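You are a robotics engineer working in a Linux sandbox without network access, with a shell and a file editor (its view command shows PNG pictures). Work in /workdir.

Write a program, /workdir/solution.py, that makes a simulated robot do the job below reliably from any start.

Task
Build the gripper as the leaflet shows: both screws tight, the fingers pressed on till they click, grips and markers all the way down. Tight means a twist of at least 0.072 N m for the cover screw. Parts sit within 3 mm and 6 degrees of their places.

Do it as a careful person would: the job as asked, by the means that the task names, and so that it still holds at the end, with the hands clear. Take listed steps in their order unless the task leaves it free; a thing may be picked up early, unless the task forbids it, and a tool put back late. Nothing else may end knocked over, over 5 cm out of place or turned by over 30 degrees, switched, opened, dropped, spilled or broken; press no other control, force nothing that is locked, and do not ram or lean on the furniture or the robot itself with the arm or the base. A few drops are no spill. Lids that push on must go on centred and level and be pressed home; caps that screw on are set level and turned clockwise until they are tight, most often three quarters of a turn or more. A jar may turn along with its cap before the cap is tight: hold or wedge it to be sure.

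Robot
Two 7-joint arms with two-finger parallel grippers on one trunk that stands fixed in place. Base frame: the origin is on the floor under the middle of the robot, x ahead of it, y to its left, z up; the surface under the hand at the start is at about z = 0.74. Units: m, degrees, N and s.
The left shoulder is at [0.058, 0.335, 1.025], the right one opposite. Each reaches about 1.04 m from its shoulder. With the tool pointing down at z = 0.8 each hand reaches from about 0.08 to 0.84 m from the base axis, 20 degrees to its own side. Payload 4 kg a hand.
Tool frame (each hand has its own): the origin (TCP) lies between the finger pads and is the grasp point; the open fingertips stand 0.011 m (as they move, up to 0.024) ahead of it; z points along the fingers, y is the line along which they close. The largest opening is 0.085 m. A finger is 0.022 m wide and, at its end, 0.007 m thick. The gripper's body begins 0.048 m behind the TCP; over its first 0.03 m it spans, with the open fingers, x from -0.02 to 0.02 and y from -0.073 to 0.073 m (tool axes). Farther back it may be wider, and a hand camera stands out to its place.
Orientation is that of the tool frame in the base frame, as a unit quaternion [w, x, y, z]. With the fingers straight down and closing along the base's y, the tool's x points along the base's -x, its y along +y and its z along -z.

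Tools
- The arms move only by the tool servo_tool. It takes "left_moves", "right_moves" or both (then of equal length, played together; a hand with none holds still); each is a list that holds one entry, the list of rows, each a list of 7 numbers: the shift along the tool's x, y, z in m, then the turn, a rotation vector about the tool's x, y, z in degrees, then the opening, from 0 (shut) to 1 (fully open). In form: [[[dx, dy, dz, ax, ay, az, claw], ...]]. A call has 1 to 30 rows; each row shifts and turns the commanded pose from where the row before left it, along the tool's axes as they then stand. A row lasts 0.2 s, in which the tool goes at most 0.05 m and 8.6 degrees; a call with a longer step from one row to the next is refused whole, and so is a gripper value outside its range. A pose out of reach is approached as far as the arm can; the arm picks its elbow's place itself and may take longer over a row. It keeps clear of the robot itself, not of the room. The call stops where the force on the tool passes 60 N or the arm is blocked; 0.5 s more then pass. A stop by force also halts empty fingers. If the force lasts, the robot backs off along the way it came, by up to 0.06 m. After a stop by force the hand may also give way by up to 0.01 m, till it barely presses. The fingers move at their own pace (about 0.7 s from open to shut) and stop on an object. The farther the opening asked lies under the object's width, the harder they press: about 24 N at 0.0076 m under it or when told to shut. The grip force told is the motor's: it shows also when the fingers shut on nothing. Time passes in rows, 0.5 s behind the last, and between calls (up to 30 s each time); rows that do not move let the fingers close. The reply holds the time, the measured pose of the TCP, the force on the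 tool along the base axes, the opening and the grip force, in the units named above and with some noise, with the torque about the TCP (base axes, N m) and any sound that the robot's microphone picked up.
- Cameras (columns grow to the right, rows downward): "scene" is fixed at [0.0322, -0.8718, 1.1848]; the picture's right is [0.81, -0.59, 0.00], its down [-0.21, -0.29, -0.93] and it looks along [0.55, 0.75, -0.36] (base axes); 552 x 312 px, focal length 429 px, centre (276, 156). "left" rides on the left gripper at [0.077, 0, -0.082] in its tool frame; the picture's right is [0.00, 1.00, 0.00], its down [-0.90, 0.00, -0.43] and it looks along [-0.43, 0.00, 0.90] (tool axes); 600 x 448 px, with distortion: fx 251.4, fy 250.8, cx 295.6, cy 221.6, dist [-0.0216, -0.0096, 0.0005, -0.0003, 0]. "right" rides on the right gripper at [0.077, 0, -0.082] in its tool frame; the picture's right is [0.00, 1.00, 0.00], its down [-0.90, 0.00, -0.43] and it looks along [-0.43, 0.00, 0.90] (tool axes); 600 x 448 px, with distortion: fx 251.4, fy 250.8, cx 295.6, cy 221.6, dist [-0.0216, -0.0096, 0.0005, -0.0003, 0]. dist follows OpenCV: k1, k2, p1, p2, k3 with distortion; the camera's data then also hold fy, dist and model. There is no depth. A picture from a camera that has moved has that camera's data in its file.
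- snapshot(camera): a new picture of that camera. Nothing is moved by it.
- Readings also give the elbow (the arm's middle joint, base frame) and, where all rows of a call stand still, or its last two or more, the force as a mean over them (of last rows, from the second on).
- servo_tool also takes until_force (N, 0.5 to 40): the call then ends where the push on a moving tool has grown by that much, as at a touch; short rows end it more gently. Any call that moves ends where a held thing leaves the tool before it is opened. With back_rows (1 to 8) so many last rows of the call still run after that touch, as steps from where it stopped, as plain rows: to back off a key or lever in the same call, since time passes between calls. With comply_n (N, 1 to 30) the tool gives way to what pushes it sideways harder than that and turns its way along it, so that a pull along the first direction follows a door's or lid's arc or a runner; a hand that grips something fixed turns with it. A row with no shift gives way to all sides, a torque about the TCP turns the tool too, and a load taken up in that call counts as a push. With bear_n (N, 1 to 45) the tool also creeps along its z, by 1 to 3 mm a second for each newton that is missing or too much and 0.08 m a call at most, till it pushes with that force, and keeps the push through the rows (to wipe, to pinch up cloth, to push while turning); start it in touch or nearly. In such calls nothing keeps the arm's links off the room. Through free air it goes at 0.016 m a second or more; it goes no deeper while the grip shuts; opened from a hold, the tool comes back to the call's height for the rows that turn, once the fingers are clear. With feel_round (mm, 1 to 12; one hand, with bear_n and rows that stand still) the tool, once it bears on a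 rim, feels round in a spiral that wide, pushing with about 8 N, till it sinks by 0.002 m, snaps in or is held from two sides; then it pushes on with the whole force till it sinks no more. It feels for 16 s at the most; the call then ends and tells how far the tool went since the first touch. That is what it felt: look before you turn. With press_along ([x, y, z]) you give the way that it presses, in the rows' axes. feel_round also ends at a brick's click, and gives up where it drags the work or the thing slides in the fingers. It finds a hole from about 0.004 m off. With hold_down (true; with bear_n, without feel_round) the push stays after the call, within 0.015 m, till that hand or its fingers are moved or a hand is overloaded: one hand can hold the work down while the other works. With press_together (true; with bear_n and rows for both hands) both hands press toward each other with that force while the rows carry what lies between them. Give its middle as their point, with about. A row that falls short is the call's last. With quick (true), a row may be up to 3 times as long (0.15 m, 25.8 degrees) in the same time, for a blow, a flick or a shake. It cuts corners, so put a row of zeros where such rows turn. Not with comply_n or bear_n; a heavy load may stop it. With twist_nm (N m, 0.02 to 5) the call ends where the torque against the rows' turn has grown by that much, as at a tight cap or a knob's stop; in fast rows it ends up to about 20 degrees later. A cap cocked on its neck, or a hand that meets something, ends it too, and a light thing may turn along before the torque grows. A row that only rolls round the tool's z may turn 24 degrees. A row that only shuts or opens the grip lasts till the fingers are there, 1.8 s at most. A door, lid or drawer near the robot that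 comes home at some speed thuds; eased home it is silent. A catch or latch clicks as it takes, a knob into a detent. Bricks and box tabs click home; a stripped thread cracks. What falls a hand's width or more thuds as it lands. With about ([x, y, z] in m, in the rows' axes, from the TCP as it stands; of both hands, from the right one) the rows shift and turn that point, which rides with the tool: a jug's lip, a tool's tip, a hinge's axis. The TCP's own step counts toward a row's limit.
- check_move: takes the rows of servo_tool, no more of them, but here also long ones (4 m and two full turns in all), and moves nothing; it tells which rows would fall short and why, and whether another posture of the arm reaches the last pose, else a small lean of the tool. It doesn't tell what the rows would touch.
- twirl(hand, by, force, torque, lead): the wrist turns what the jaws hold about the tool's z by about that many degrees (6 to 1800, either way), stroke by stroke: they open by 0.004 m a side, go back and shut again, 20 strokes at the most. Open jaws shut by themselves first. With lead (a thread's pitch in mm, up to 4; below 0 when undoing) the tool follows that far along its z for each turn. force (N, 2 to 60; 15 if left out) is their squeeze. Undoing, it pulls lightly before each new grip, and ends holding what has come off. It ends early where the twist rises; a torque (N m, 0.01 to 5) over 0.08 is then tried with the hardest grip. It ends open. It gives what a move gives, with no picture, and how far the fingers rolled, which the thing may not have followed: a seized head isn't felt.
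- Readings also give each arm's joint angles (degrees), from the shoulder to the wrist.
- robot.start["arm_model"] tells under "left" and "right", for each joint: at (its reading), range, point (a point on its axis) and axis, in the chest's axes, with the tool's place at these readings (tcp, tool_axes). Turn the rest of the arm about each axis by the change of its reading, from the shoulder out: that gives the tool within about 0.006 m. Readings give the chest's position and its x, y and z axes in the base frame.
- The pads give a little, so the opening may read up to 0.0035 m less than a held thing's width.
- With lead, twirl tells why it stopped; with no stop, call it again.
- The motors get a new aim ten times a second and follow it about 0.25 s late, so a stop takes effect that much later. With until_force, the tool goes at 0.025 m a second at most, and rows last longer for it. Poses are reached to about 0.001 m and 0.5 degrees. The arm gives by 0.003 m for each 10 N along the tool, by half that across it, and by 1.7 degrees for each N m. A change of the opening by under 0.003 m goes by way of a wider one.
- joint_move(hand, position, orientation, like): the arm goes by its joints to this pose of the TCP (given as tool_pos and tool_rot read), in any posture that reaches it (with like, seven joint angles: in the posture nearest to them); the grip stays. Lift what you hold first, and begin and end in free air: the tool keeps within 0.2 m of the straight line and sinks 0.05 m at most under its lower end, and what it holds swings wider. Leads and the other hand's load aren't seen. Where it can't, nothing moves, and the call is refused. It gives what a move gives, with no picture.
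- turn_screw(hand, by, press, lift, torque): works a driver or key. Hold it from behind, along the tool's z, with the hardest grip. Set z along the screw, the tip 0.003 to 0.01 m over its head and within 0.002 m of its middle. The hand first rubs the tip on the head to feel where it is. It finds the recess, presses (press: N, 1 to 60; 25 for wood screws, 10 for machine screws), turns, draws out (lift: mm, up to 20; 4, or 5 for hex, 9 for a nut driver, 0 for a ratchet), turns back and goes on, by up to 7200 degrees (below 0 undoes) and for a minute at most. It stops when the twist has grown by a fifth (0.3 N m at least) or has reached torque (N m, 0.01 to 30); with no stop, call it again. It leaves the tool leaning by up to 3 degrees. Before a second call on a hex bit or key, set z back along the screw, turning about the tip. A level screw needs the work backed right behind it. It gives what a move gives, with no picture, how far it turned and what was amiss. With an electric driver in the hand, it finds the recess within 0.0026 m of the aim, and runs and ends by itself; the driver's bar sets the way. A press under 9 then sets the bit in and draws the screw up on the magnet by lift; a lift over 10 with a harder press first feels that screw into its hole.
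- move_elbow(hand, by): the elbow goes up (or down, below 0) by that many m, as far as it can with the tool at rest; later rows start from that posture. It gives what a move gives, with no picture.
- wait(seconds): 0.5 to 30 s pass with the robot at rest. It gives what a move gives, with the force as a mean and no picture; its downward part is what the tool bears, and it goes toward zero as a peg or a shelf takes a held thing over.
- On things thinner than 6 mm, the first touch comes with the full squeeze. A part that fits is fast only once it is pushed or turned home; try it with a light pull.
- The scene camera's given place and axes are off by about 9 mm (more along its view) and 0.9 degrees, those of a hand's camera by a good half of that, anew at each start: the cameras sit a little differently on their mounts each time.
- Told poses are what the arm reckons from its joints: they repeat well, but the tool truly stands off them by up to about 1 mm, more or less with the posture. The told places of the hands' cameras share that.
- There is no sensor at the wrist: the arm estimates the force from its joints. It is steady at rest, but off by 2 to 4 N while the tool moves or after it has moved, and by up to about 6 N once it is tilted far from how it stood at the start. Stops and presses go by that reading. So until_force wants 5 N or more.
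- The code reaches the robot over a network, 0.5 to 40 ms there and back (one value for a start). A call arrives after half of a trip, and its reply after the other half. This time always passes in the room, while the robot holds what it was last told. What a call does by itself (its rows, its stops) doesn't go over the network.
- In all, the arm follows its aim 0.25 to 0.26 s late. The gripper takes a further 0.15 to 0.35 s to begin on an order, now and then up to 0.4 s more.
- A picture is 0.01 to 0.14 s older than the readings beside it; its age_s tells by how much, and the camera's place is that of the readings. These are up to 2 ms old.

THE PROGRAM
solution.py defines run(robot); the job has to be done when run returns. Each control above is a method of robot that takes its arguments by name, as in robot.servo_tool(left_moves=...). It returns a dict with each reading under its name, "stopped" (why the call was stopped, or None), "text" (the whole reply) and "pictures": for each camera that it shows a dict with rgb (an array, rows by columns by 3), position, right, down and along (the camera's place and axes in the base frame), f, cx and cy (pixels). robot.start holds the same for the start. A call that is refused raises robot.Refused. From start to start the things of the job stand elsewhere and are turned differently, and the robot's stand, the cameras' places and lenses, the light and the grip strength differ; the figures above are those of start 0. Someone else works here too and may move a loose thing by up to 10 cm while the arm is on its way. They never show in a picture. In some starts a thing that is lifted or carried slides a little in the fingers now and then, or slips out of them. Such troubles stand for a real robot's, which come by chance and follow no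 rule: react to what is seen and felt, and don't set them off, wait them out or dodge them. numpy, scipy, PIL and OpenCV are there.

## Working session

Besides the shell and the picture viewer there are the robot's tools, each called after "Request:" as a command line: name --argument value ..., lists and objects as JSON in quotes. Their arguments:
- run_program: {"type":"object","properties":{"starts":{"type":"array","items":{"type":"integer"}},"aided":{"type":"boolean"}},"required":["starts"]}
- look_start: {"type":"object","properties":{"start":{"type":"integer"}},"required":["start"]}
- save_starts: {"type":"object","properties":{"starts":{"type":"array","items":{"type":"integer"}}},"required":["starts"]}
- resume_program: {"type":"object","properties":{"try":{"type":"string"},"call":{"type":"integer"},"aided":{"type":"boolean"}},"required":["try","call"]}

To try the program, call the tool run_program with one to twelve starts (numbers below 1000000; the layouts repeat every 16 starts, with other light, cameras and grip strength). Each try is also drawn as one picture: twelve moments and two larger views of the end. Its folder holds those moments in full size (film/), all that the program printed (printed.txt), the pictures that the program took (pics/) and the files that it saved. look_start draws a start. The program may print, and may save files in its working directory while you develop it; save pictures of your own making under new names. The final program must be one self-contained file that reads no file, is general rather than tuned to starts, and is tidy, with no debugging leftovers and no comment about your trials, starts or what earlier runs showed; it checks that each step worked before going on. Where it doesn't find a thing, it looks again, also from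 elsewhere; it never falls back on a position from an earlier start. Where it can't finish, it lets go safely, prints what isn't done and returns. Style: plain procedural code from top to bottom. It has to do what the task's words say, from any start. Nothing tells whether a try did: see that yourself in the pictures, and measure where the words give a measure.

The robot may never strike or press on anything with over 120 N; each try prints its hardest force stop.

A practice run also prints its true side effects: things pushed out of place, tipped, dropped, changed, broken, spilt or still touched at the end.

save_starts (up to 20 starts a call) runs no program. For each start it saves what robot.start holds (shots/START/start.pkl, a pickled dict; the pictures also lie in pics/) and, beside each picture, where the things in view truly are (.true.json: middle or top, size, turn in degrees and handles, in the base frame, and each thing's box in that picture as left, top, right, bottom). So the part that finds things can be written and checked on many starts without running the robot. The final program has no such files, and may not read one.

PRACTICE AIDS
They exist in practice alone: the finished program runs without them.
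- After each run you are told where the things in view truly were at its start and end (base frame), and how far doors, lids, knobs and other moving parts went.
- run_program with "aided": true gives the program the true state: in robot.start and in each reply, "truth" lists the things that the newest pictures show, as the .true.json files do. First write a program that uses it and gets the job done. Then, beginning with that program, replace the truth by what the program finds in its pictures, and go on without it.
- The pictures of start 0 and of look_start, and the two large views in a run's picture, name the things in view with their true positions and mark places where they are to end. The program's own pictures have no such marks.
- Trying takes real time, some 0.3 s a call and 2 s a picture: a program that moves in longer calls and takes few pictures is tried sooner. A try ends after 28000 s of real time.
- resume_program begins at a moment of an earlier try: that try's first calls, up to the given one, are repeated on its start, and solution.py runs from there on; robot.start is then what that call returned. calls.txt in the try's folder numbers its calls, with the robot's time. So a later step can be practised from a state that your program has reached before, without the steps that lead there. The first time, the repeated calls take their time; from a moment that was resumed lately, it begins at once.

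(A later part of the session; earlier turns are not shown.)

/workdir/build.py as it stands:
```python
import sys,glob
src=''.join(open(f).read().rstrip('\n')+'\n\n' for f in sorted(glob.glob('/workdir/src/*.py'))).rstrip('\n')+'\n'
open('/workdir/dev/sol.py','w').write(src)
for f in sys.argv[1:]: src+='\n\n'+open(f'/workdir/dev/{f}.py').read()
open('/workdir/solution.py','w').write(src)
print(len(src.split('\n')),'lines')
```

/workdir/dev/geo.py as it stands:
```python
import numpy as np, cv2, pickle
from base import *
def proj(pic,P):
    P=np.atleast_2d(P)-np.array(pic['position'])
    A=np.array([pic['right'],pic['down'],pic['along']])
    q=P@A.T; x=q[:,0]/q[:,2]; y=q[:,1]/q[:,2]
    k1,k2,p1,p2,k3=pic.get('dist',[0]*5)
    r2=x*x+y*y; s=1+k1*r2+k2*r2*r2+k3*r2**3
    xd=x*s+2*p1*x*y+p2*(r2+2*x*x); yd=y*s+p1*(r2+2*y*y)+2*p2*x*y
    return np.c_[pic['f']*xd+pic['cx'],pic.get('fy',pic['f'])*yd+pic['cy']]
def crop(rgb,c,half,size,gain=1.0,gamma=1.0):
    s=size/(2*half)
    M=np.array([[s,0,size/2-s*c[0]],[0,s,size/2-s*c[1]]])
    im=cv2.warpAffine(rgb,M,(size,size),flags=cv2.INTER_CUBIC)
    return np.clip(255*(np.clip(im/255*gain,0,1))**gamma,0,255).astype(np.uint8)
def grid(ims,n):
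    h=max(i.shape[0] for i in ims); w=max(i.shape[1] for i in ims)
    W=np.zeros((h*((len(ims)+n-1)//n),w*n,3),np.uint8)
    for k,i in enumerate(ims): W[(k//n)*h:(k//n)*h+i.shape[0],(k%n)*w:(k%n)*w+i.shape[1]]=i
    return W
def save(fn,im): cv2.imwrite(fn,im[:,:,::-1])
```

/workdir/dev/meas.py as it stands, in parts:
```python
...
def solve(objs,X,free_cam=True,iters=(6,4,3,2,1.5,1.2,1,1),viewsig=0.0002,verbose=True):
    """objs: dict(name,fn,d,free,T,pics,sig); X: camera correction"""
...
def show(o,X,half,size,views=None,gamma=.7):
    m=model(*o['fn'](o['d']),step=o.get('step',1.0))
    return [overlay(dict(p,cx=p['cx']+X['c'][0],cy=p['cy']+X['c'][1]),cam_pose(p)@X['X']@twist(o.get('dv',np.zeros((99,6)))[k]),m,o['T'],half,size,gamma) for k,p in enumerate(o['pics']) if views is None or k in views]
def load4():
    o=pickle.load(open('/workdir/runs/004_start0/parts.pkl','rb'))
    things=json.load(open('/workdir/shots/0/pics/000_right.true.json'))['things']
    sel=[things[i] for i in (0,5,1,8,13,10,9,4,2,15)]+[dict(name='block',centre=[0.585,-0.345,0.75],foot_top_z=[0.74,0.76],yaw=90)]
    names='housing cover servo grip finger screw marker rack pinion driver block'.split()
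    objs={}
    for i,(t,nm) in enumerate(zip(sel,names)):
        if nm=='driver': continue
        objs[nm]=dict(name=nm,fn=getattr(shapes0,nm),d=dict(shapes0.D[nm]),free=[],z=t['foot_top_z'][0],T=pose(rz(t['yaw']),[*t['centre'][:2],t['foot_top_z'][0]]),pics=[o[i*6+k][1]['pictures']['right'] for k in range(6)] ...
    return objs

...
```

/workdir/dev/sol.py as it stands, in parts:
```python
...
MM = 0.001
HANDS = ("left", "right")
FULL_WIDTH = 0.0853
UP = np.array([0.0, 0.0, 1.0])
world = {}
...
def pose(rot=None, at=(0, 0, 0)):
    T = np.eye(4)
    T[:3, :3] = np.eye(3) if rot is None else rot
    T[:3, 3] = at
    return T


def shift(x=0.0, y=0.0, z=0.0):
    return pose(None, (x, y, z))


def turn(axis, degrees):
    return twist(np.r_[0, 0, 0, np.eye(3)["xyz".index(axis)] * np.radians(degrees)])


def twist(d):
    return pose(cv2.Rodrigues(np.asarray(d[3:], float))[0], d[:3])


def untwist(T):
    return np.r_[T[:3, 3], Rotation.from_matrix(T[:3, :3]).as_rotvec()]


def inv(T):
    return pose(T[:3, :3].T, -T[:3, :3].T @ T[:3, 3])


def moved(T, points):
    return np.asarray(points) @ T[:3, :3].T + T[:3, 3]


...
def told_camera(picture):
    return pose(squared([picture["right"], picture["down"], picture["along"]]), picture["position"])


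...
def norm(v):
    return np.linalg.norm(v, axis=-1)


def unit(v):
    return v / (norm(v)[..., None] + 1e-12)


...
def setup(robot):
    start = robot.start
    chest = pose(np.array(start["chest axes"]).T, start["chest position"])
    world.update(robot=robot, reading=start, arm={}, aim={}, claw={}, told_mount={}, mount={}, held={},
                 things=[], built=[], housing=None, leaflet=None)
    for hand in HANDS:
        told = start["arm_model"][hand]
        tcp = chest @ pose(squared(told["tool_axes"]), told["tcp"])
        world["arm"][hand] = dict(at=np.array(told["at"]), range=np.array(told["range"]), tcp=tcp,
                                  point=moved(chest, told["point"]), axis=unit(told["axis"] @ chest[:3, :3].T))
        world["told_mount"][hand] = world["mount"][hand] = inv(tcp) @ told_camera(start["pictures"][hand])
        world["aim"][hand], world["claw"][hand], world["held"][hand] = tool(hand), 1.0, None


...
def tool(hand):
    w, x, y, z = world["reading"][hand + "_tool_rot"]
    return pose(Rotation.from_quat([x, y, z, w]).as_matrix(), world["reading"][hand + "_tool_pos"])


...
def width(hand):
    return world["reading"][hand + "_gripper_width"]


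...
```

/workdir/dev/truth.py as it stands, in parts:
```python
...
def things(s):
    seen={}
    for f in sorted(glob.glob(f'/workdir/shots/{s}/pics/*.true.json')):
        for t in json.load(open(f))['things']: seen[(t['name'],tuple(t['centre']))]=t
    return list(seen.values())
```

```bash
cd /workdir; cat > src/c_shapes.py <<'E'

# ---------------------------------------------------------------- shapes: convex solids, given in mm

def rect(x0, x1, y0, y1):
    return np.array([[x0, y0], [x1, y0], [x1, y1], [x0, y1]], float)


def disc(radius, x=0.0, corners=24):
    a = np.arange(corners) * 2 * np.pi / corners
    return np.c_[x + radius * np.cos(a), radius * np.sin(a)]


def ring(outline, z):
    return np.c_[outline, np.full(len(outline), z)] * MM


def prism(outline, z0, z1, top=None):
    return np.r_[ring(outline, z0), ring(outline if top is None else top, z1)]


def box(x0, x1, y0, y1, z0, z1):
    return prism(rect(x0, x1, y0, y1), z0, z1)


def capped(x0, x1, y0, y1, z0, z1, c):
    """A box whose top edges are chamfered."""
    return [box(x0, x1, y0, y1, z0, z1 - c), prism(rect(x0, x1, y0, y1), z1 - c, z1, rect(x0 + c, x1 - c, y0 + c, y1 - c))]


def around(solids, times=2):
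    """The solids, repeated evenly round the z axis."""
    return [moved(turn("z", 360 * k / times), solid) for k in range(times) for solid in solids]


def normal(polygon):
    spokes = polygon - polygon.mean(-2, keepdims=True)
    return unit(np.cross(spokes, np.roll(spokes, -1, -2)).sum(-2) * 1e9)


def planes_of(solid):
    """Outward normals and offsets of a solid's sides, bottom and top."""
    n = len(solid) // 2
    i, j = np.arange(n), (np.arange(n) + 1) % n
    sides, ends = solid[np.c_[i, j, n + j, n + i]], solid.reshape(2, n, 3)
    normals, middles = np.r_[normal(sides), normal(ends)], np.r_[sides.mean(1), ends.mean(1)]
    normals *= np.sign(np.sum(normals * (middles - solid.mean(0)), 1))[:, None]
    return np.c_[normals, np.sum(normals * middles, 1)]


def hull_of(solids):
    planes = [planes_of(solid) for solid in solids]
    return np.concatenate(planes), np.cumsum([0] + [len(p) for p in planes[:-1]])


def distance(hull, points):
    """About how far the points are outside a hull; below 0 inside."""
    planes, starts = hull
    return np.maximum.reduceat(points @ planes[:, :3].T - planes[:, 3], starts, 1).min(1)


def hidden(hull, points, eye):
    planes, starts = hull
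    rate = (eye - points) @ planes[:, :3].T
    t = (planes[:, 3] - points @ planes[:, :3].T) / np.where(np.abs(rate) < 1e-12, 1e-12, rate)
    enter = np.maximum.reduceat(np.where(rate < 0, t, 0), starts, 1).clip(min=0)
    leave = np.minimum.reduceat(np.where(rate >= 0, t, 1), starts, 1).clip(max=1)
    return (enter < leave).any(1)


def shape_of(solids, drawings=(), step=1.0):
    """Points along the edges of joined solids and of outlines drawn on them, with what it takes to see them."""
    hull, edges = hull_of(solids), []
    for solid in solids:
        n, faces = len(solid) // 2, planes_of(solid)[:, :3]
        for i in range(n):
            j = (i + 1) % n
            edges += [(solid[i], solid[j], faces[i], faces[n]), (solid[n + i], solid[n + j], faces[i], faces[n + 1]),
                      (solid[i], solid[n + i], faces[i], faces[(i - 1) % n])]
    creases = len(edges)
    for outline in drawings:
        edges += [(a, b, normal(outline), normal(outline)) for a, b in zip(outline, np.roll(outline, -1, 0))]
    a, b, face, mate = map(np.array, zip(*edges))
    counts = np.maximum(1, np.round(norm(b - a) / (step * MM))).astype(int)
    k = np.repeat(np.arange(len(edges)), counts)
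    points = a[k] + (b - a)[k] * np.concatenate([(np.arange(c) + 0.5) / c for c in counts])[:, None]
    along, face, mate, drawn = unit(b - a)[k], face[k], mate[k], k >= creases
    turns = (np.arange(48) + 0.5) * 2 * np.pi / 48
    spokes = face[:, None] * np.cos(turns)[:, None] + np.cross(along, face)[:, None] * np.sin(turns)[:, None]
    inside = np.stack([distance(hull, points + 0.1 * MM * spokes[:, s]) < 1e-9 for s in range(48)], 1)
    share, rounded = inside.mean(1), (np.sum(face * mate, 1) > 0.9) & ~drawn
    keep = np.flatnonzero(drawn | (rounded & (share < 0.55)) | ((np.abs(share - 0.5) > 0.05) & (share < 0.95)))
    keep = np.sort(keep[np.unique(np.round(np.c_[points / MM, np.abs(along)][keep] * 20), axis=0, return_index=True)[1]])
    skin = points + 0.03 * MM * unit((spokes * ~inside[:, :, None]).sum(1))
    return dict(solids=solids, hull=hull, corners=np.concatenate(solids), points=points[keep], along=along[keep],
                skin=skin[keep], face=face[keep], mate=mate[keep], rounded=rounded[keep])


def make_shapes():
    """Every part stands on z = 0. A rack's origin is under its post, a finger's in its socket."""
    holes = lambda radius, z: around([ring(disc(radius, 60), z)])
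    cog = prism(np.array([[8, -1.6], [11.8, -0.45], [11.8, 0.45], [8, 1.6]]), 0.5, 8.6)
    tooth = np.array([[-1.84, -12.5], [1.84, -12.5], [0.63, -9.2], [-0.63, -9.2]])
    return dict(
        housing=shape_of([box(-71, 71, -29, 29, 0.5, 7.8)] + around([
            box(20.6, 71, -29, 29, 7.8, 42.1), box(45.2, 71, -29, 29, 42.1, 52.5), box(21.5, 45.2, 19.3, 29, 42.1, 52.5),
            box(21.5, 45.2, -29, -19.3, 42.1, 52.5), box(-12.3, 12.3, 11.6, 13, 7.8, 14)]), holes(2.6, 52.5), 1.5),
        cover=shape_of([box(-16.1, 16.1, -6.5, 6.5, 0.5, 7.8)] + around([
            box(-71, 71, 6.5, 29, 0.5, 7.8), box(48.1, 71, -6.5, 6.5, 0.5, 7.8)]), holes(2.7, 7.8), 1.5),
        servo=shape_of([box(-20, 20, -11, 11, 0.5, 32.1), prism(disc(4.9), 32.1, 33.8), prism(disc(3), 33.8, 43),
                        prism(disc(3), 43, 44, disc(2))]),
        pinion=shape_of([prism(disc(8.6, corners=28), 0.5, 9.9)] + around([moved(turn("z", 90), cog)], 14),
                        [ring(disc(3), 9.9)]),
        rack=shape_of([box(-7.7, 63.7, -18.9, -12.5, 0.5, 9.8), box(-7.7, 8, -12.5, 7.2, 0.5, 9.8),
                       *capped(-6, 6, -6, 6, 9.8, 19.4, 1), *capped(-4.55, 4.55, -4.55, 4.55, 19.4, 33.5, 1.2),
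                       *[prism(tooth + [10.14 + k * TOOTH / MM, 0], 0.5, 9.8) for k in range(12)]]),
        screw=shape_of([prism(disc(1.9), 0.5, 15.5), prism(disc(4), 15.5, 19.3), prism(disc(4), 19.3, 20, disc(3.3))]),
        finger=shape_of([box(-8.55, 8.55, -8.5, 8.5, 0, 13.7), prism(rect(-8.55, 8.55, -8.5, 8.5), 13.7, 36, rect(-4, 8.55, -8.5, 8.5)),
                         *capped(-1.8, 6.26, -6, 6, 36, 54, 1.2), box(-30, -8.55, -7, 7, 9.2, 13.6),
                         box(-24.6, -17.6, -3.5, 3.5, 13.6, 22)]),
        grip=shape_of(capped(-8, 8, -10, 10, 0, 23.9, 2)),
        marker=shape_of([box(-9, 9, -9, 9, 0, 18.1)], [ring(rect(-7.16, 7.16, -7.16, 7.16), 18.1),
                        ring(rect(-5.17, -2.97, -5.17, 5.17), 18.1), ring(rect(-1.09, 5.17, -5.17, 5.17), 18.1)]))


# ---------------------------------------------------------------- the robot's own hand, in the tool frame

def fingertip(opening):
    """How far the fingertips stand ahead of the TCP."""
    return np.sqrt(0.0575 ** 2 - (opening / 2 - 0.0057) ** 2) - 0.033


def link(half_width, y0, z0, y1, z1, radius):
    """A flat bar between two pivots of the fingers' linkage."""
    ahead = unit(np.array([y1 - y0, z1 - z0])) * radius
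    aside = ahead[::-1] * [1, -1]
    outline = np.array([[y0, z0] - ahead - aside, [y1, z1] + ahead - aside, [y1, z1] + ahead + aside, [y0, z0] - ahead + aside])
    return prism(outline, -half_width, half_width)[:, [2, 0, 1]]


def hand_solids(opening, grown=0.0):
    """Both pads first, then the rest of the fingers, the body and the camera."""
    y, tip, g = opening / 2 / MM, fingertip(opening) / MM, grown
    crank = np.arcsin((y - 5.7) / 57.5) - np.arcsin(37 / 57.5)
    elbow = 30.6 + 31.5 * np.cos(crank) + 3.8 * np.sin(crank), -83.5 - 31.5 * np.sin(crank) - 3.8 * np.cos(crank)
    pad = box(-11 - g, 11 + g, y - g, y + 7.5 + g, tip - 37.5, tip + g)
    back = prism(rect(-8 - g, 8 + g, y + 1, y + 15 + g), tip - 46, tip - 9 + g, rect(-7.5 - g, 7.5 + g, y + 1, y + 12 + g))
    linkage = [link(13.5 + g, y + 7.5, tip - 44.5, y + 25.5, tip - 51, 6.5 + g), link(13.5 + g, y + 25.5, tip - 51, *elbow, 6 + g),
               link(19.5 + g, 13.2, -77.5, y + 7.5, tip - 44.5, 6 + g)]
    return around([pad]) + around([back] + linkage) + [box(-32 - g, 32 + g, -40, 40, -140, -65 + g), box(-62, 40, -45, 45, -220, -100)]


def hand_points(opening):
    """Points on the hand's and its camera's outside, for keeping clear of things."""
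    points = []
    for solid in hand_solids(opening) + [box(30, 102, -24, 24, -135, -70)]:
        low, high = solid[:4], solid[4:]
        for a, b in ((low, high), (low, np.roll(low, 1, 0)), (high, np.roll(high, 1, 0)), (high, np.roll(high, 2, 0))):
            steps = np.linspace(0, 1, int(norm(b - a).max() / (0.005 if len(points) < 16 else 0.011)) + 2)
            points.append((a + (b - a) * steps[:, None, None]).reshape(-1, 3))
    return np.concatenate(points)
E
sed -i 's/^FULL_WIDTH = 0.0853/FULL_WIDTH = 0.0853\nTOOTH = 4.712 * MM/' src/a_geom.py
cat > src/d_vision.py <<'E'

# ---------------------------------------------------------------- seeing

def look(hand):
    picture = dict(world["robot"].snapshot(camera=hand)["pictures"][hand])
    picture.update(hand=hand, opening=width(hand), tool=told_camera(picture) @ inv(world["told_mount"][hand]))
    return picture


def camera(picture):
    return picture["tool"] @ world["mount"][picture["hand"]]


def pixels(picture, seen):
    """Where points, given in the camera's axes, fall in the picture."""
    x, y = (seen[..., k] / seen[..., 2].clip(min=0.01) for k in (0, 1))
    k1, k2, p1, p2, k3 = picture.get("dist", [0] * 5)
    r2 = np.minimum(x * x + y * y, 3)
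    scale = 1 + k1 * r2 + k2 * r2 ** 2 + k3 * r2 ** 3
    return np.stack([picture["f"] * (x * scale + 2 * p1 * x * y + p2 * (r2 + 2 * x * x)) + picture["cx"],
                     picture.get("fy", picture["f"]) * (y * scale + p1 * (r2 + 2 * y * y) + 2 * p2 * x * y) + picture["cy"]], -1)


def project(picture, points):
    return pixels(picture, moved(inv(camera(picture)), points))


def on_level(picture, uv, z):
    """The points at height z that these pixels show."""
    lens = np.array([[picture["f"], 0, picture["cx"]], [0, picture.get("fy", picture["f"]), picture["cy"]], [0, 0, 1]])
    xy = cv2.undistortPoints(np.reshape(uv, (-1, 1, 2)).astype(float), lens, np.array(picture.get("dist", [0.0] * 5)))[:, 0]
    C = camera(picture)
    rays = np.c_[xy, np.ones(len(xy))] @ C[:3, :3].T
    return C[:3, 3] + rays * ((z - C[2, 3]) / rays[:, 2].clip(max=-0.05))[:, None]


def in_frame(picture, uv, border=4):
    return ((uv > border) & (uv < np.array(picture["rgb"].shape[1::-1]) - 1 - border)).all(-1)


def smooth(picture):
    if "smooth" not in picture:
        picture["smooth"] = cv2.GaussianBlur(picture["rgb"].astype(np.float32), (0, 0), 0.6)
    return picture["smooth"]


def sample(image, uv):
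    uv = uv.astype(np.float32)
    return cv2.remap(image, uv[..., 0], uv[..., 1], cv2.INTER_CUBIC, borderMode=cv2.BORDER_REPLICATE)


def own_hand(picture):
    """The hand as something that hides the view: its hull and pose."""
    if "hull" not in picture:
        picture["hull"] = hull_of(hand_solids(picture["opening"], grown=0.8)[:-1])
    return picture["hull"], picture["tool"]


def edges_in_view(picture, shape, T, screens=()):
    """Indices of the shape's edge points that the picture shows. Screens are (hull, pose) pairs that may hide them."""
    C = camera(picture)
    eye = moved(inv(T), C[:3, 3])
    sight = eye - shape["points"]
    outline = (np.sum(sight * shape["face"], 1) > 0) != (np.sum(sight * shape["mate"], 1) > 0)
    k = np.flatnonzero((outline | ~shape["rounded"]) & in_frame(picture, project(picture, moved(T, shape["points"]))))
    for hull, S in [(shape["hull"], T), *screens]:
        if len(k):
            k = k[~hidden(hull, moved(inv(S) @ T, shape["skin"][k]), moved(inv(S), C[:3, 3]))]
    return k


def edge_offsets(picture, uv, across, reach):
    """For each point, how far across its edge the picture's nearest clear edge lies, and how strong that is."""
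    s = np.arange(-reach - 1.5, reach + 1.51, 0.25)
    line = uv[:, None] + across[:, None] * s[:, None]
    profile = sum(sample(smooth(picture), line + across[:, None, ::-1] * [k, -k]) for k in (-1, 0, 1)) / 3
    slope, s = norm(profile[:, 4:] - profile[:, :-4]) / (profile[:, 2:-2].mean(2) / 255 + 0.25), s[2:-2]
    peak = (slope[:, 2:-2] >= slope[:, 1:-3]) & (slope[:, 2:-2] >= slope[:, 3:-1])
    merit = peak * np.sqrt(slope[:, 2:-2]) * np.exp(-0.5 * (s[2:-2] / (0.7 * reach)) ** 2)
    k, row = merit.argmax(1) + 2, np.arange(len(uv))
    a, b, c = slope[row, k - 2], slope[row, k], slope[row, k + 2]
    return s[k] + np.clip(0.25 * (a - c) / np.minimum(a - 2 * b + c, -1e-6), -0.25, 0.25), b * (merit.max(1) > 0)


def evidence(picture, shape, T, k, reach):
    """What the picture says about a small motion of the shape in its own axes: normal equations and edge support."""
    if len(k) < 4:
        return np.zeros((6, 6)), np.zeros(6), np.zeros(0)
    M, points = inv(camera(picture)) @ T, shape["points"][k]
    uv = pixels(picture, moved(M, points))
    rates = np.stack([pixels(picture, moved(M, points + 1e-5 * axis)) - uv for axis in np.eye(3)], 1) / 1e-5
    along = np.sum(rates * shape["along"][k][:, :, None], 1)
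    across = unit(along)[:, ::-1] * [1, -1]
    offset, strength = edge_offsets(picture, uv, across, reach)
    gain = np.sum(rates * across[:, None], 2)
    jacobian = np.c_[gain, np.cross(points, gain)]
    clear = np.clip((strength - 5) / 15, 0, 1)
    weight = clear * np.clip(norm(along) * MM / 2, 0, 1) / (1 + (offset / (0.3 * reach)) ** 2) / 0.6 ** 2
    return jacobian.T @ (jacobian * weight[:, None]), jacobian.T @ (weight * offset), clear * (np.abs(offset) < 0.8)


def adjoint(T):
    """Takes a small motion from a pose's own axes into those that the pose is given in."""
    rot, A = T[:3, :3], np.zeros((6, 6))
    A[:3, :3] = A[3:, 3:] = rot
    A[:3, 3:] = np.cross(T[:3, 3], rot.T).T
    return A


def belief(mm, degrees, axes=np.eye(4)):
    """The information matrix of a pose that is known to within so many mm and degrees along given axes."""
    A = adjoint(inv(axes))
    return A.T @ np.diag(1 / np.r_[np.broadcast_to(mm, 3) * MM, np.radians(np.broadcast_to(degrees, 3))] ** 2) @ A


def loosened(H, b, slack):
    """Normal equations after allowing for an error that all their measurements share."""
    gain = np.eye(6) - H @ np.linalg.inv(H + slack)
    return gain @ H, gain @ b


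def fit(shape, T, views, expected, sureness, reaches=(3, 2, 1.5, 1.2)):
    """Fits a shape's pose to (picture, screens) views and an expected pose. Returns it and the share of edges found."""
    for n, reach in enumerate(reaches):
        if n % 2 == 0:
            shown = [edges_in_view(picture, shape, T, screens) for picture, screens in views]
        H, b, support = sureness.copy(), sureness @ untwist(inv(T) @ expected), []
        for (picture, _), k in zip(views, shown):
            more_H, more_b, found = evidence(picture, shape, T, k, reach)
            more_H, more_b = loosened(more_H, more_b, belief(0.12, 0.2))
            H, b, support = H + more_H, b + more_b, [*support, *found]
        T = T @ twist(np.linalg.solve(H, b))
    return T, np.sum(support) / (len(support) + 5)
E
python build.py; cat > dev/dbg.py <<'E'
import sys,pickle,time,json,glob; sys.path.insert(0,'/workdir/dev')
from sol import *
import sol
from geo import crop,grid,save
np.set_printoptions(precision=2,suppress=True,linewidth=170)
NAMES={'gripper housing':'housing','servo':'servo','pinion':'pinion','jaw rack':'rack','slotted cover':'cover','finger grip':'grip','finger marker':'marker','cover screw':'screw','gripper finger':'finger'}
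OFFS={'rack':(-28.0,5.85),'finger':(10.7,0)}
def true_pose(t):
    k=NAMES[t['name']]; o=OFFS.get(k,(0,0))
    return shift(t['centre'][0],t['centre'][1],t['foot_top_z'][0])@turn('z',t['yaw'])@shift(o[0]*MM,o[1]*MM)
class Fake:
    def __init__(s,st): s.start=st
def survey_data(s):
    d=pickle.load(open(glob.glob(f'/workdir/runs/0[01][90]_start{s}/survey.pkl')[0],'rb')); setup(Fake(d['start'])); T={}
    for p in d['pics']:
        p.update(opening=FULL_WIDTH,tool=told_camera(p)@inv(world['told_mount'][p['hand']]))
        for t in p['truth'] or []: T[(t['name'],tuple(t['centre']))]=t
    for t in d['start']['truth']: T[(t['name'],tuple(t['centre']))]=t
    return d['pics'],list(T.values())
def draw(pic,items,half=None,size=400,gamma=.7,c=None,r=.9):
    uvs=[project(pic,moved(T,sh['points'][edges_in_view(pic,sh,T,scr)])) for sh,T,scr in items]; al=np.concatenate(uvs)
    if c is None: c=(al.min(0)+al.max(0))/2 if len(al) else np.array([300.,224])
    if half is None: half=max(20,(al.max(0)-al.min(0)).max()*.6) if len(al) else 200
    im=crop(pic['rgb'],c,half,size,gamma=gamma); s=size/(2*half)
    for uv,col in zip(uvs,[(255,0,0),(0,255,255),(255,255,0),(255,0,255)]*9):
        for u in (uv-c)*s+size/2: cv2.circle(im,(int(round(u[0]*16)),int(round(u[1]*16))),int(r*16),col,-1,cv2.LINE_AA,4)
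    return np.ascontiguousarray(im[::-1,::-1])
def show6(T): return np.r_[T[:3,3]*1e3,Rotation.from_matrix(T[:3,:3]).as_rotvec(degrees=True)]
E
cat > /tmp/p.py <<'E'
import sys; sys.path.insert(0,'/workdir/dev')
from dbg import *
t=time.time(); S=make_shapes(); print(time.time()-t,{k:len(v['points']) for k,v in S.items()},len(hand_points(.05)))
setup(Fake(pickle.load(open('/workdir/shots/0/start.pkl','rb'))))
X,O=pickle.load(open('/workdir/dev/m4.pkl','rb'))
world['mount']['right']=world['told_mount']['right']@X['X']
o=pickle.load(open('/workdir/runs/005_start0/parts.pkl','rb')); ims=[]
def rt(r,h): world['reading']=r; return tool(h)
for k in (0,8,15,19,1,9):
    n,h,p,r=o[k]; p=dict(p,hand=h); p['tool']=told_camera(p)@inv(world['told_mount'][h]); r0=o[k-k%2][3]; w=r0['right_gripper_width']
    im=cv2.resize((255*(p['rgb']/255)**.55).astype(np.uint8),None,fx=2,fy=2,interpolation=cv2.INTER_CUBIC)
    for sd in hand_solids(w)+[box(30, 102, -24, 24, -135, -70)]:
        q=moved(rt(r0,'right'),sd)
        for i,j in [(0,1),(1,2),(2,3),(3,0),(4,5),(5,6),(6,7),(7,4),(0,4),(1,5),(2,6),(3,7)]:
            L=q[i]+(q[j]-q[i])*np.linspace(0,1,8)[:,None]
            if moved(inv(camera(p)),L)[:,2].min()>.02: cv2.polylines(im,[np.int32((project(p,L)*2+.5)*16)],False,(255,0,0),1,cv2.LINE_AA,4)
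    ims.append(im[300:,200:1000] if h=='right' else im[:596,200:1000])
save('/workdir/v/a.png',grid(ims,2))
E
python /tmp/p.py
```

```text
569 lines
0.46042418479919434 {'housing': 1500, 'cover': 892, 'servo': 784, 'pinion': 724, 'rack': 1342, 'screw': 600, 'finger': 706, 'grip': 300, 'marker': 328} 1460
```

View /workdir/v/a.png

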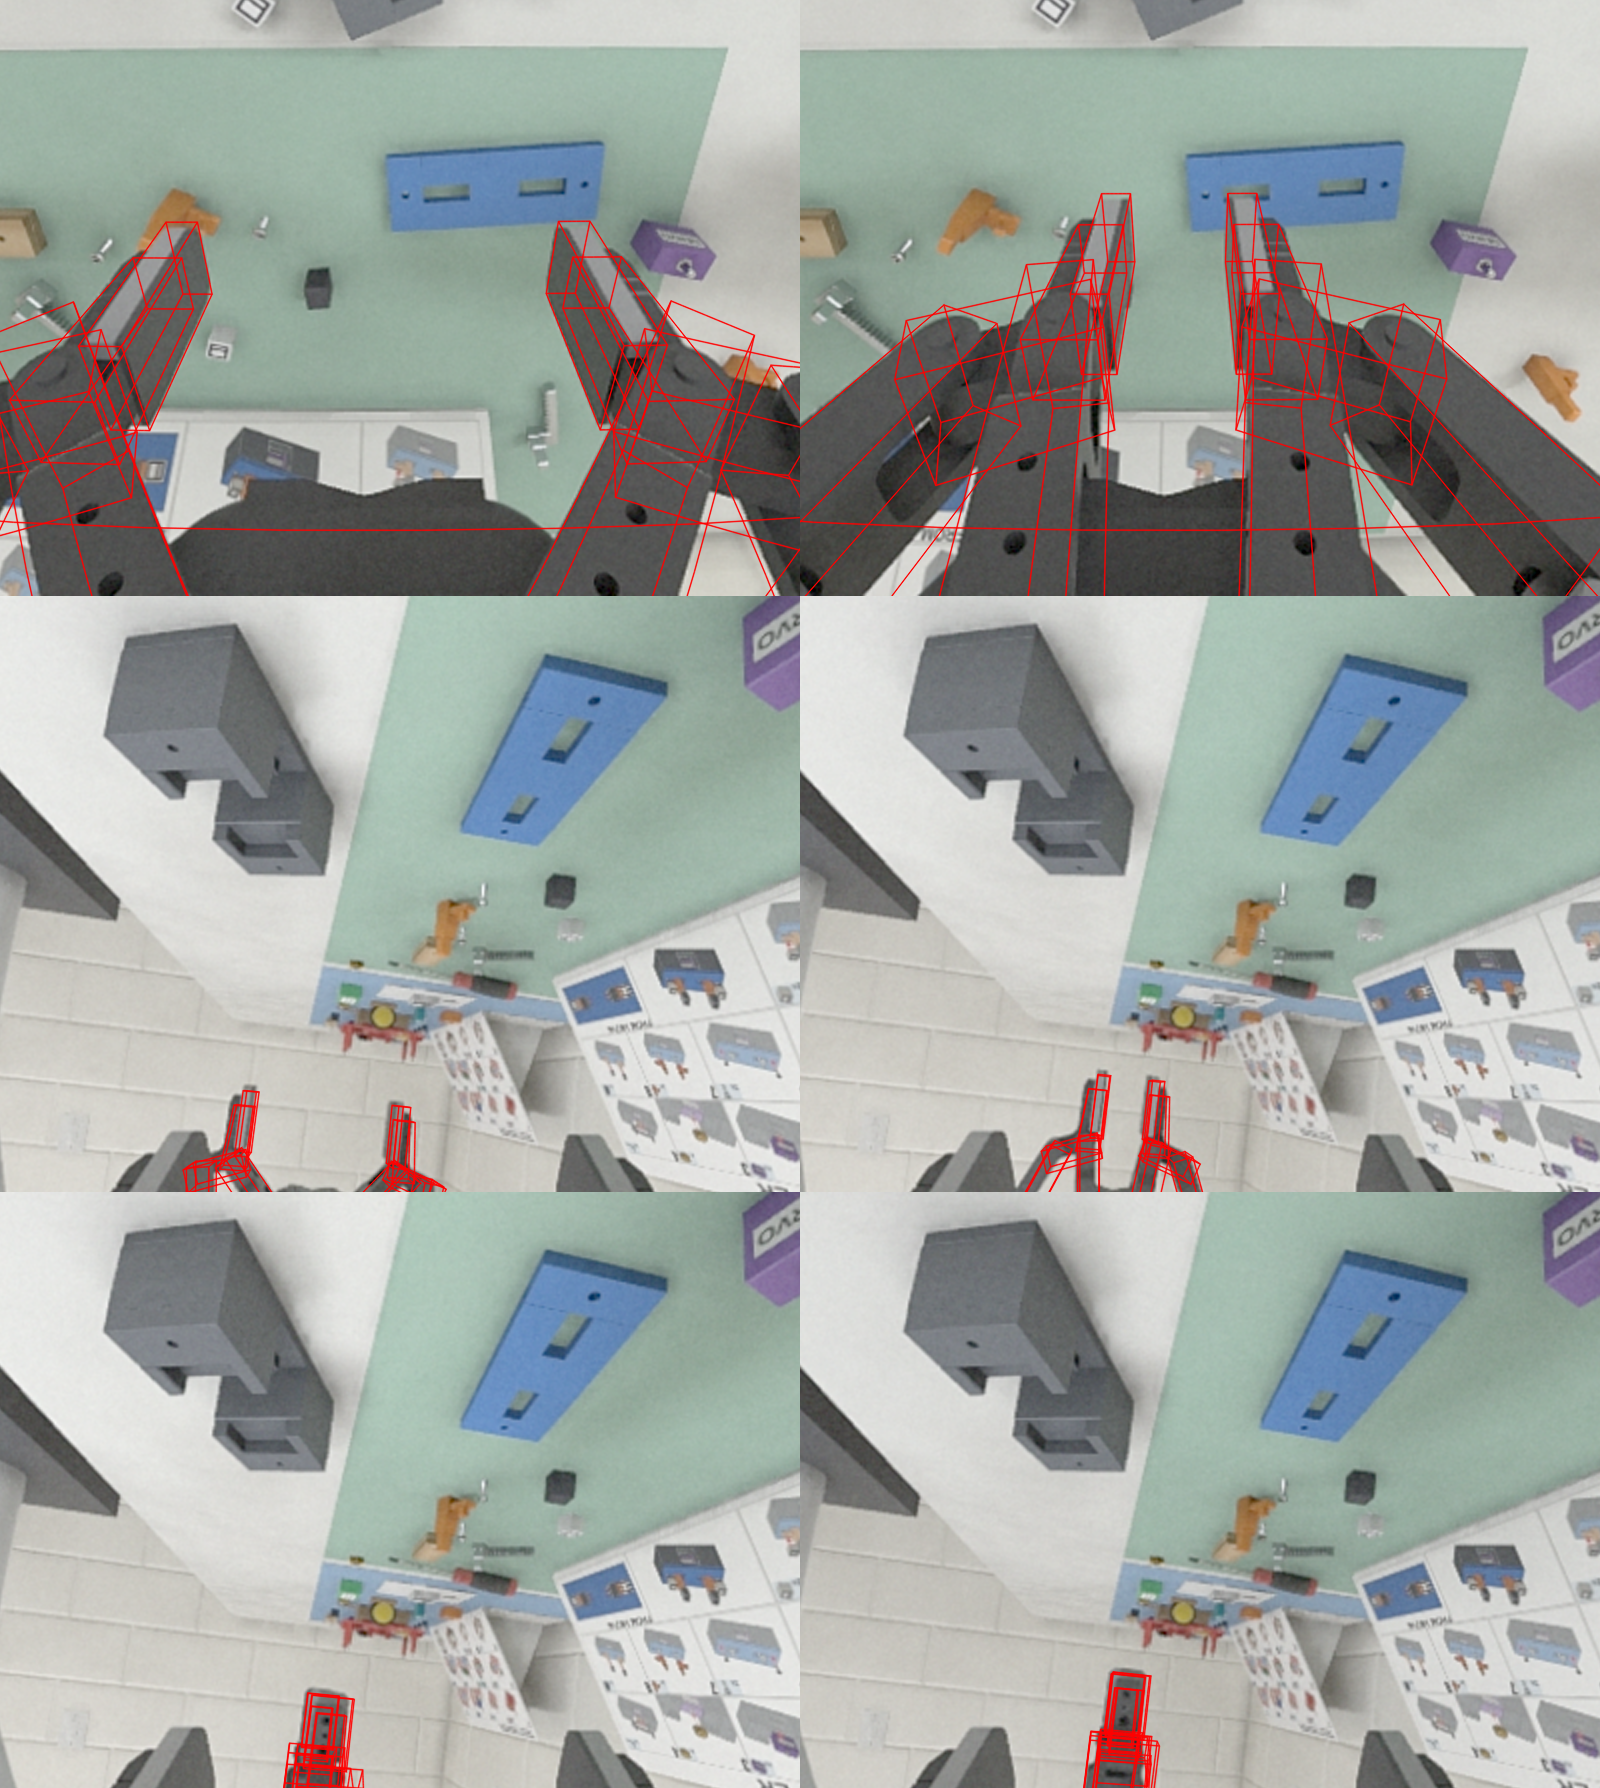

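```bash
cd /workdir; sed -i 's/box(-32 - g, 32 + g, -40, 40, -140, -65 + g)/box(-30 - g, 30 + g, -40, 40, -140, -57 + g)/' src/c_shapes.py; python build.py; cat > dev/cal1.py <<'E'
from dbg import *
S=make_shapes()
def pads(d,opening=FULL_WIDTH):
    y,tip=opening/2/MM,fingertip(opening)/MM
    pad=prism(np.array([[-11,y+d[0]],[11,y+d[1]],[11,y+d[2]],[-11,y+d[2]]]),tip-37.5+d[4],tip+d[3])
    return shape_of([pad,pad*[1,-1,1]],step=.7)
def padcal(pics,sh,quick=False):
    h=pics[0]['hand']; p=dict(pics[0],rgb=np.mean([q['rgb'] for q in pics],0),tool=np.eye(4)); p.pop('smooth',0)
    M=world['told_mount'][h]; keep=world['mount'][h]; world['mount'][h]=M
    rest=hull_of(hand_solids(FULL_WIDTH,.5)[2:-1]); best=[]
    for d in ([(0,0,0)] if quick else [(x,y,z) for x in (-5,0,5) for y in (-3,3) for z in (-5,0,5)]):
        T=M@shift(*np.array(d)*MM)@inv(M) if not quick else M@inv(keep)
        T,q=fit(sh,T,[(p,[(rest,T)])],np.eye(4),belief(5,.4,M),(6,4,3,2)); best.append((q,T))
    best.sort(key=lambda a:-a[0]); T=best[0][1]
    T,q=fit(sh,T,[(p,[(rest,T)])],np.eye(4),belief(5,.4,M),(2,1.5,1.2,1.2))
    world['mount'][h]=inv(T)@M
    return q,p,rest,[round(b[0],2) for b in best[:4]]
def ba(pics,things):
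    h=pics[0]['hand']; Ts=[true_pose(t) for t in things]; T0=[T.copy() for T in Ts]; n=6+6*len(Ts); M0=world['mount'][h].copy()
    for reach in (4,3,2,1.5,1.2,1.2):
        H=np.zeros((n,n)); b=np.zeros(n); P=belief(3,1); H[:6,:6]=P; b[:6]=P@untwist(inv(world['mount'][h])@M0)
        for i,t in enumerate(things):
            sh=S[NAMES[t['name']]]; s=slice(6+6*i,12+6*i); P=belief([.5,.5,.3],[.3,.3,.6]); H[s,s]+=P; b[s]+=P@untwist(inv(Ts[i])@T0[i])
            for p in pics:
                k=edges_in_view(p,sh,Ts[i],[own_hand(p)]); h1,b1,_=evidence(p,sh,Ts[i],k,reach); h1,b1=loosened(h1,b1,belief(.4,.4))
                J=np.zeros((6,n)); J[:,s]=np.eye(6); J[:,:6]=-adjoint(inv(Ts[i])@camera(p)); H+=J.T@h1@J; b+=J.T@b1
        x=np.linalg.solve(H,b); world['mount'][h]=world['mount'][h]@twist(x[:6]); Ts=[T@twist(x[6+6*i:12+6*i]) for i,T in enumerate(Ts)]
    return Ts
if __name__=='__main__':
    sh=pads([0,1,7.5,0,0]); ims=[]; D=[]; ref={}
    for s in range(16):
        pics,things=survey_data(s); things=[t for t in things if t['name'] in NAMES and NAMES[t['name']] in ('housing','cover','servo','finger','marker','grip') and not t['tilt']]
        for h in HANDS:
            ps=[p for p in pics if p['hand']==h]; t0=time.time(); q,p,rest,top=padcal(ps,sh); A=world['mount'][h].copy(); t0=time.time()-t0
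            if s<4: ims.append(draw(p,[(sh,np.eye(4),[(rest,np.eye(4))])],40,400,.5,c=np.array([190.,300])))
            ba(ps,things); B=world['mount'][h]; ref[s,h]=B; D.append(show6(A@inv(B)))
            print(s,h,round(q,2),top,show6(inv(world['told_mount'][h])@A),'diff',D[-1],round(t0,1))
    print(np.mean(D,0),np.std(D,0)); save('/workdir/v/a.png',grid(ims,4)); pickle.dump(ref,open('/workdir/dev/ref.pkl','wb'))
E
python dev/cal1.py
```

```text
569 lines
0 left 0.41 [np.float32(0.45), np.float32(0.43), np.float32(0.4), np.float32(0.38)] [-1.67  2.93  0.2  -0.1   0.54 -0.25] diff [-3.19 -0.56  4.27 -0.02  0.12  0.19] 0.5
0 right 0.33 [np.float32(0.31), np.float32(0.3), np.float32(0.28), np.float32(0.26)] [ 5.68 -1.79 -0.29 -0.06 -0.38  0.75] diff [ 1.8  -1.44  4.56 -0.38 -0.45  0.42] 0.5
1 left 0.58 [np.float32(0.56), np.float32(0.38), np.float32(0.36), np.float32(0.32)] [-0.12  2.24 -0.75 -0.13  0.17 -0.43] diff [-0.07 -0.73  1.12 -0.08 -0.13 -0.5 ] 0.5
1 right 0.52 [np.float32(0.43), np.float32(0.4), np.float32(0.26), np.float32(0.23)] [-0.67  4.65 -5.45 -0.03  0.19  0.13] diff [ 0.07 -1.85  3.03 -0.16 -0.08  0.03] 0.6
2 left 0.51 [np.float32(0.39), np.float32(0.36), np.float32(0.29), np.float32(0.25)] [ 4.66  3.84 -1.04  0.14 -0.1   0.11] diff [-0.63  1.3   4.71  0.28 -0.13  0.23] 0.6
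2 right 0.27 [np.float32(0.33), np.float32(0.23), np.float32(0.18), np.float32(0.16)] [ 3.39 -2.46  5.7   0.3   0.52 -0.98] diff [ 0.99 -0.87  1.62 -0.1  -0.04 -0.02] 0.5
3 left 0.62 [np.float32(0.6), np.float32(0.38), np.float32(0.29), np.float32(0.23)] [-5.73 -3.06 -3.42  0.09 -0.2  -0.2 ] diff [-0.43 -0.92  1.06 -0.11 -0.04 -0.06] 0.6
3 right 0.58 [np.float32(0.57), np.float32(0.35), np.float32(0.32), np.float32(0.28)] [ 5.28  1.86  4.12 -0.22  0.13 -0.04] diff [-0.25 -0.09  1.15 -0.11  0.21 -0.08] 0.6
4 left 0.44 [np.float32(0.37), np.float32(0.33), np.float32(0.33), np.float32(0.33)] [ 0.11  3.26 -0.45  0.42  0.05 -0.06] diff [ 2.13  2.03 -0.79  0.26  0.16  0.04] 0.6
4 right 0.37 [np.float32(0.37), np.float32(0.34), np.float32(0.3), np.float32(0.28)] [-1.36 -4.47 -4.97 -0.12  0.63 -0.15] diff [ 1.88 -0.04 -0.35  0.12 -0.04 -0.02] 0.6
5 left 0.62 [np.float32(0.59), np.float32(0.47), np.float32(0.38), np.float32(0.38)] [-4.68  2.61 -2.28  0.39  0.14  0.01] diff [-0.95 -0.26  0.7   0.1  -0.14 -0.1 ] 0.5
5 right 0.36 [np.float32(0.39), np.float32(0.34), np.float32(0.32), np.float32(0.27)] [-1.03  2.73 -6.92  0.08  0.36 -0.28] diff [ 0.58 -1.07  0.93 -0.19  0.08 -0.08] 0.5
6 left 0.31 [np.float32(0.35), np.float32(0.31), np.float32(0.3), np.float32(0.29)] [-1.68 -1.15  0.68  0.11  0.56 -0.98] diff [ 1.75 -1.07  0.56  0.17 -0.32 -0.29] 0.5
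6 right 0.62 [np.float32(0.35), np.float32(0.31), np.float32(0.3), np.float32(0.23)] [-0.47 -0.52 -2.44  0.32  0.    0.04] diff [-0.24 -0.12  1.11 -0.14 -0.09 -0.14] 0.5
7 left 0.29 [np.float32(0.35), np.float32(0.34), np.float32(0.31), np.float32(0.31)] [ 2.45 -1.81  0.16  0.25 -0.62  0.66] diff [-0.25  0.66  2.82  0.53 -0.07  0.32] 0.6
7 right 0.35 [np.float32(0.34), np.float32(0.29), np.float32(0.29), np.float32(0.27)] [ 5.2  -2.57  0.29  0.44 -0.23  0.29] diff [-1.15 -0.77  1.28 -0.31  0.21 -0.16] 0.6
8 left 0.38 [np.float32(0.35), np.float32(0.29), np.float32(0.29), np.float32(0.27)] [ 5.25  3.37  5.5   0.3  -0.15  0.41] diff [ 0.24  1.19 -0.18 -0.32  0.36  0.09] 0.6
8 right 0.39 [np.float32(0.39), np.float32(0.37), np.float32(0.35), np.float32(0.34)] [-0.84 -0.62 -4.61 -0.04  0.42 -0.26] diff [ 0.78 -2.21  0.42 -0.25  0.15 -0.24] 0.6
9 left 0.56 [np.float32(0.56), np.float32(0.41), np.float32(0.38), np.float32(0.37)] [-4.4   3.43 -3.71  0.24  0.34 -0.19] diff [ 0.31 -1.51  1.04 -0.25  0.04 -0.22] 0.6
9 right 0.56 [np.float32(0.56), np.float32(0.52), np.float32(0.34), np.float32(0.25)] [ 0.39 -3.02  3.59  0.4  -0.05 -0.08] diff [-0.94  0.17  3.08 -0.4  -0.13  0.22] 0.6
10 left 0.59 [np.float32(0.34), np.float32(0.33), np.float32(0.28), np.float32(0.28)] [-0.24  2.99  8.1  -0.28 -0.15 -0.42] diff [ 0.43 -0.11  1.64  0.03  0.18  0.02] 0.6
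10 right 0.4 [np.float32(0.42), np.float32(0.35), np.float32(0.34), np.float32(0.34)] [ 6.4   3.9   5.77  0.55 -0.24  0.53] diff [-2.07  0.73  0.42  0.19  0.19 -0.02] 0.5
11 left 0.63 [np.float32(0.44), np.float32(0.44), np.float32(0.27), np.float32(0.26)] [-2.04 -3.39 -3.56  0.44  0.21 -0.15] diff [-0.87 -0.81  0.63  0.1  -0.36  0.09] 0.6
11 right 0.66 [np.float32(0.44), np.float32(0.43), np.float32(0.43), np.float32(0.38)] [-1.33  1.55  0.11  0.07  0.   -0.04] diff [-0.54 -1.02 -0.87 -0.12  0.22  0.01] 0.6
12 left 0.31 [np.float32(0.34), np.float32(0.3), np.float32(0.27), np.float32(0.24)] [ 3.94 -2.27  4.62  0.43  0.23 -0.23] diff [-2.75 -4.04  7.09  0.04 -0.11 -0.19] 0.6
12 right 0.4 [np.float32(0.39), np.float32(0.39), np.float32(0.37), np.float32(0.3)] [-0.29 -0.61 -4.68  0.22  0.18 -0.02] diff [ 0.55 -3.44  0.27 -0.62  0.56  0.17] 0.6
13 left 0.49 [np.float32(0.39), np.float32(0.38), np.float32(0.35), np.float32(0.33)] [-0.24 -2.65  0.41 -0.16  0.16 -0.94] diff [ 2.52 -2.53  2.65 -0.52 -0.24 -0.88] 0.6
13 right 0.48 [np.float32(0.4), np.float32(0.38), np.float32(0.34), np.float32(0.33)] [-5.41 -3.18 -3.18 -0.42  0.66 -0.38] diff [ 0.37 -0.42  1.19 -0.34 -0.38 -0.65] 0.6
14 left 0.65 [np.float32(0.51), np.float32(0.35), np.float32(0.29), np.float32(0.27)] [-6.4  -2.47 -4.28  0.12  0.3   0.22] diff [-0.42  0.26  0.93  0.44  0.32 -0.19] 0.6
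14 right 0.54 [np.float32(0.47), np.float32(0.36), np.float32(0.36), np.float32(0.28)] [-0.31 -2.75 -5.8  -0.1   0.02  0.52] diff [-0.81 -0.85  1.23 -0.27  0.64  0.44] 0.6
15 left 0.62 [np.float32(0.63), np.float32(0.43), np.float32(0.36), np.float32(0.35)] [-0.86  1.45 -3.64  0.15  0.38  0.12] diff [-1.05 -0.15  0.56  0.39  0.21 -0.02] 0.6
15 right 0.63 [np.float32(0.63), np.float32(0.56), np.float32(0.29), np.float32(0.28)] [-1.13 -2.66 -3.83  0.13  0.33 -0.17] diff [-0.57 -0.83  0.57  0.06 -0.05  0.2 ] 0.6
[-0.09 -0.67  1.51 -0.06  0.03 -0.04] [1.28 1.25 1.71 0.27 0.25 0.28]
```

View /workdir/v/a.png

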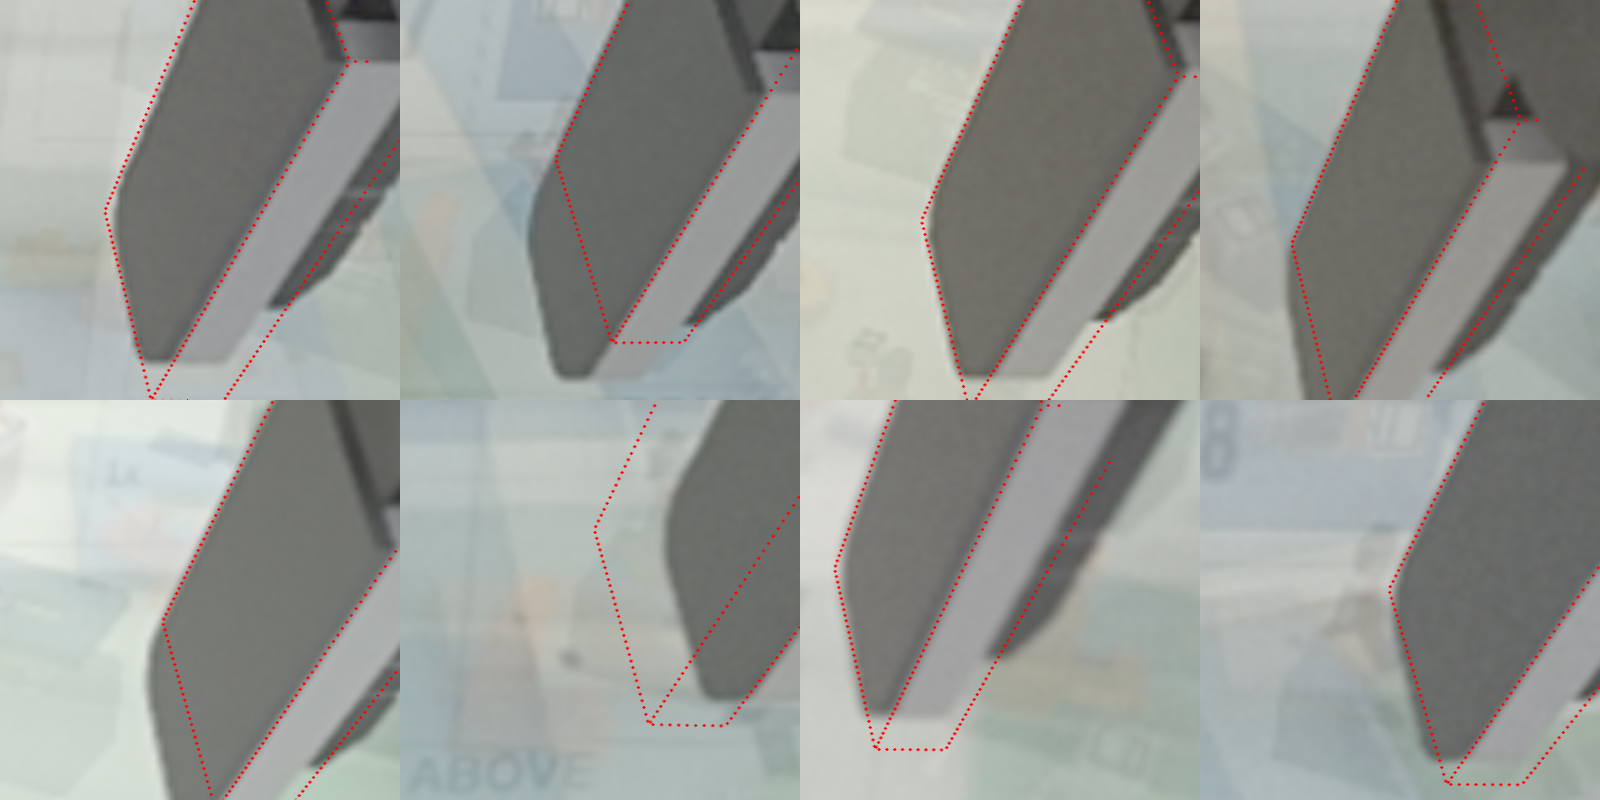

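```bash
cd /workdir; cat > /tmp/p.py <<'E'
import sys; sys.path.insert(0,'/workdir/dev')
from cal1 import *
setup(Fake(pickle.load(open('/workdir/shots/0/start.pkl','rb'))))
X,O=pickle.load(open('/workdir/dev/m4.pkl','rb'))
world['mount']['right']=world['told_mount']['right']@X['X']; print(X)
o=pickle.load(open('/workdir/runs/005_start0/parts.pkl','rb')); ims=[]
for k in (14,16,18,20):
    n,h,p,r=o[k]; w=r['right_gripper_width']; p=dict(p,hand=h,tool=np.eye(4))
    sh=pads([0,1,7.5,0,0],w); rest=hull_of(hand_solids(w,.5)[2:-1])
    for s in (1,-1):
        c=project(p,np.array([[0,s*w/2,fingertip(w)-.017]]))[0]
        ims.append(draw(p,[(sh,np.eye(4),[])],55,470,.5,c=c))
save('/workdir/v/a.png',grid(ims,4))
E
python /tmp/p.py
```

```text
{'X': array([[ 1.  , -0.  ,  0.  ,  0.  ],
       [ 0.  ,  1.  , -0.  ,  0.  ],
       [-0.  ,  0.  ,  1.  , -0.01],
       [ 0.  ,  0.  ,  0.  ,  1.  ]]), 'c': array([-0.37, -0.82]), 'freec': 1}
```

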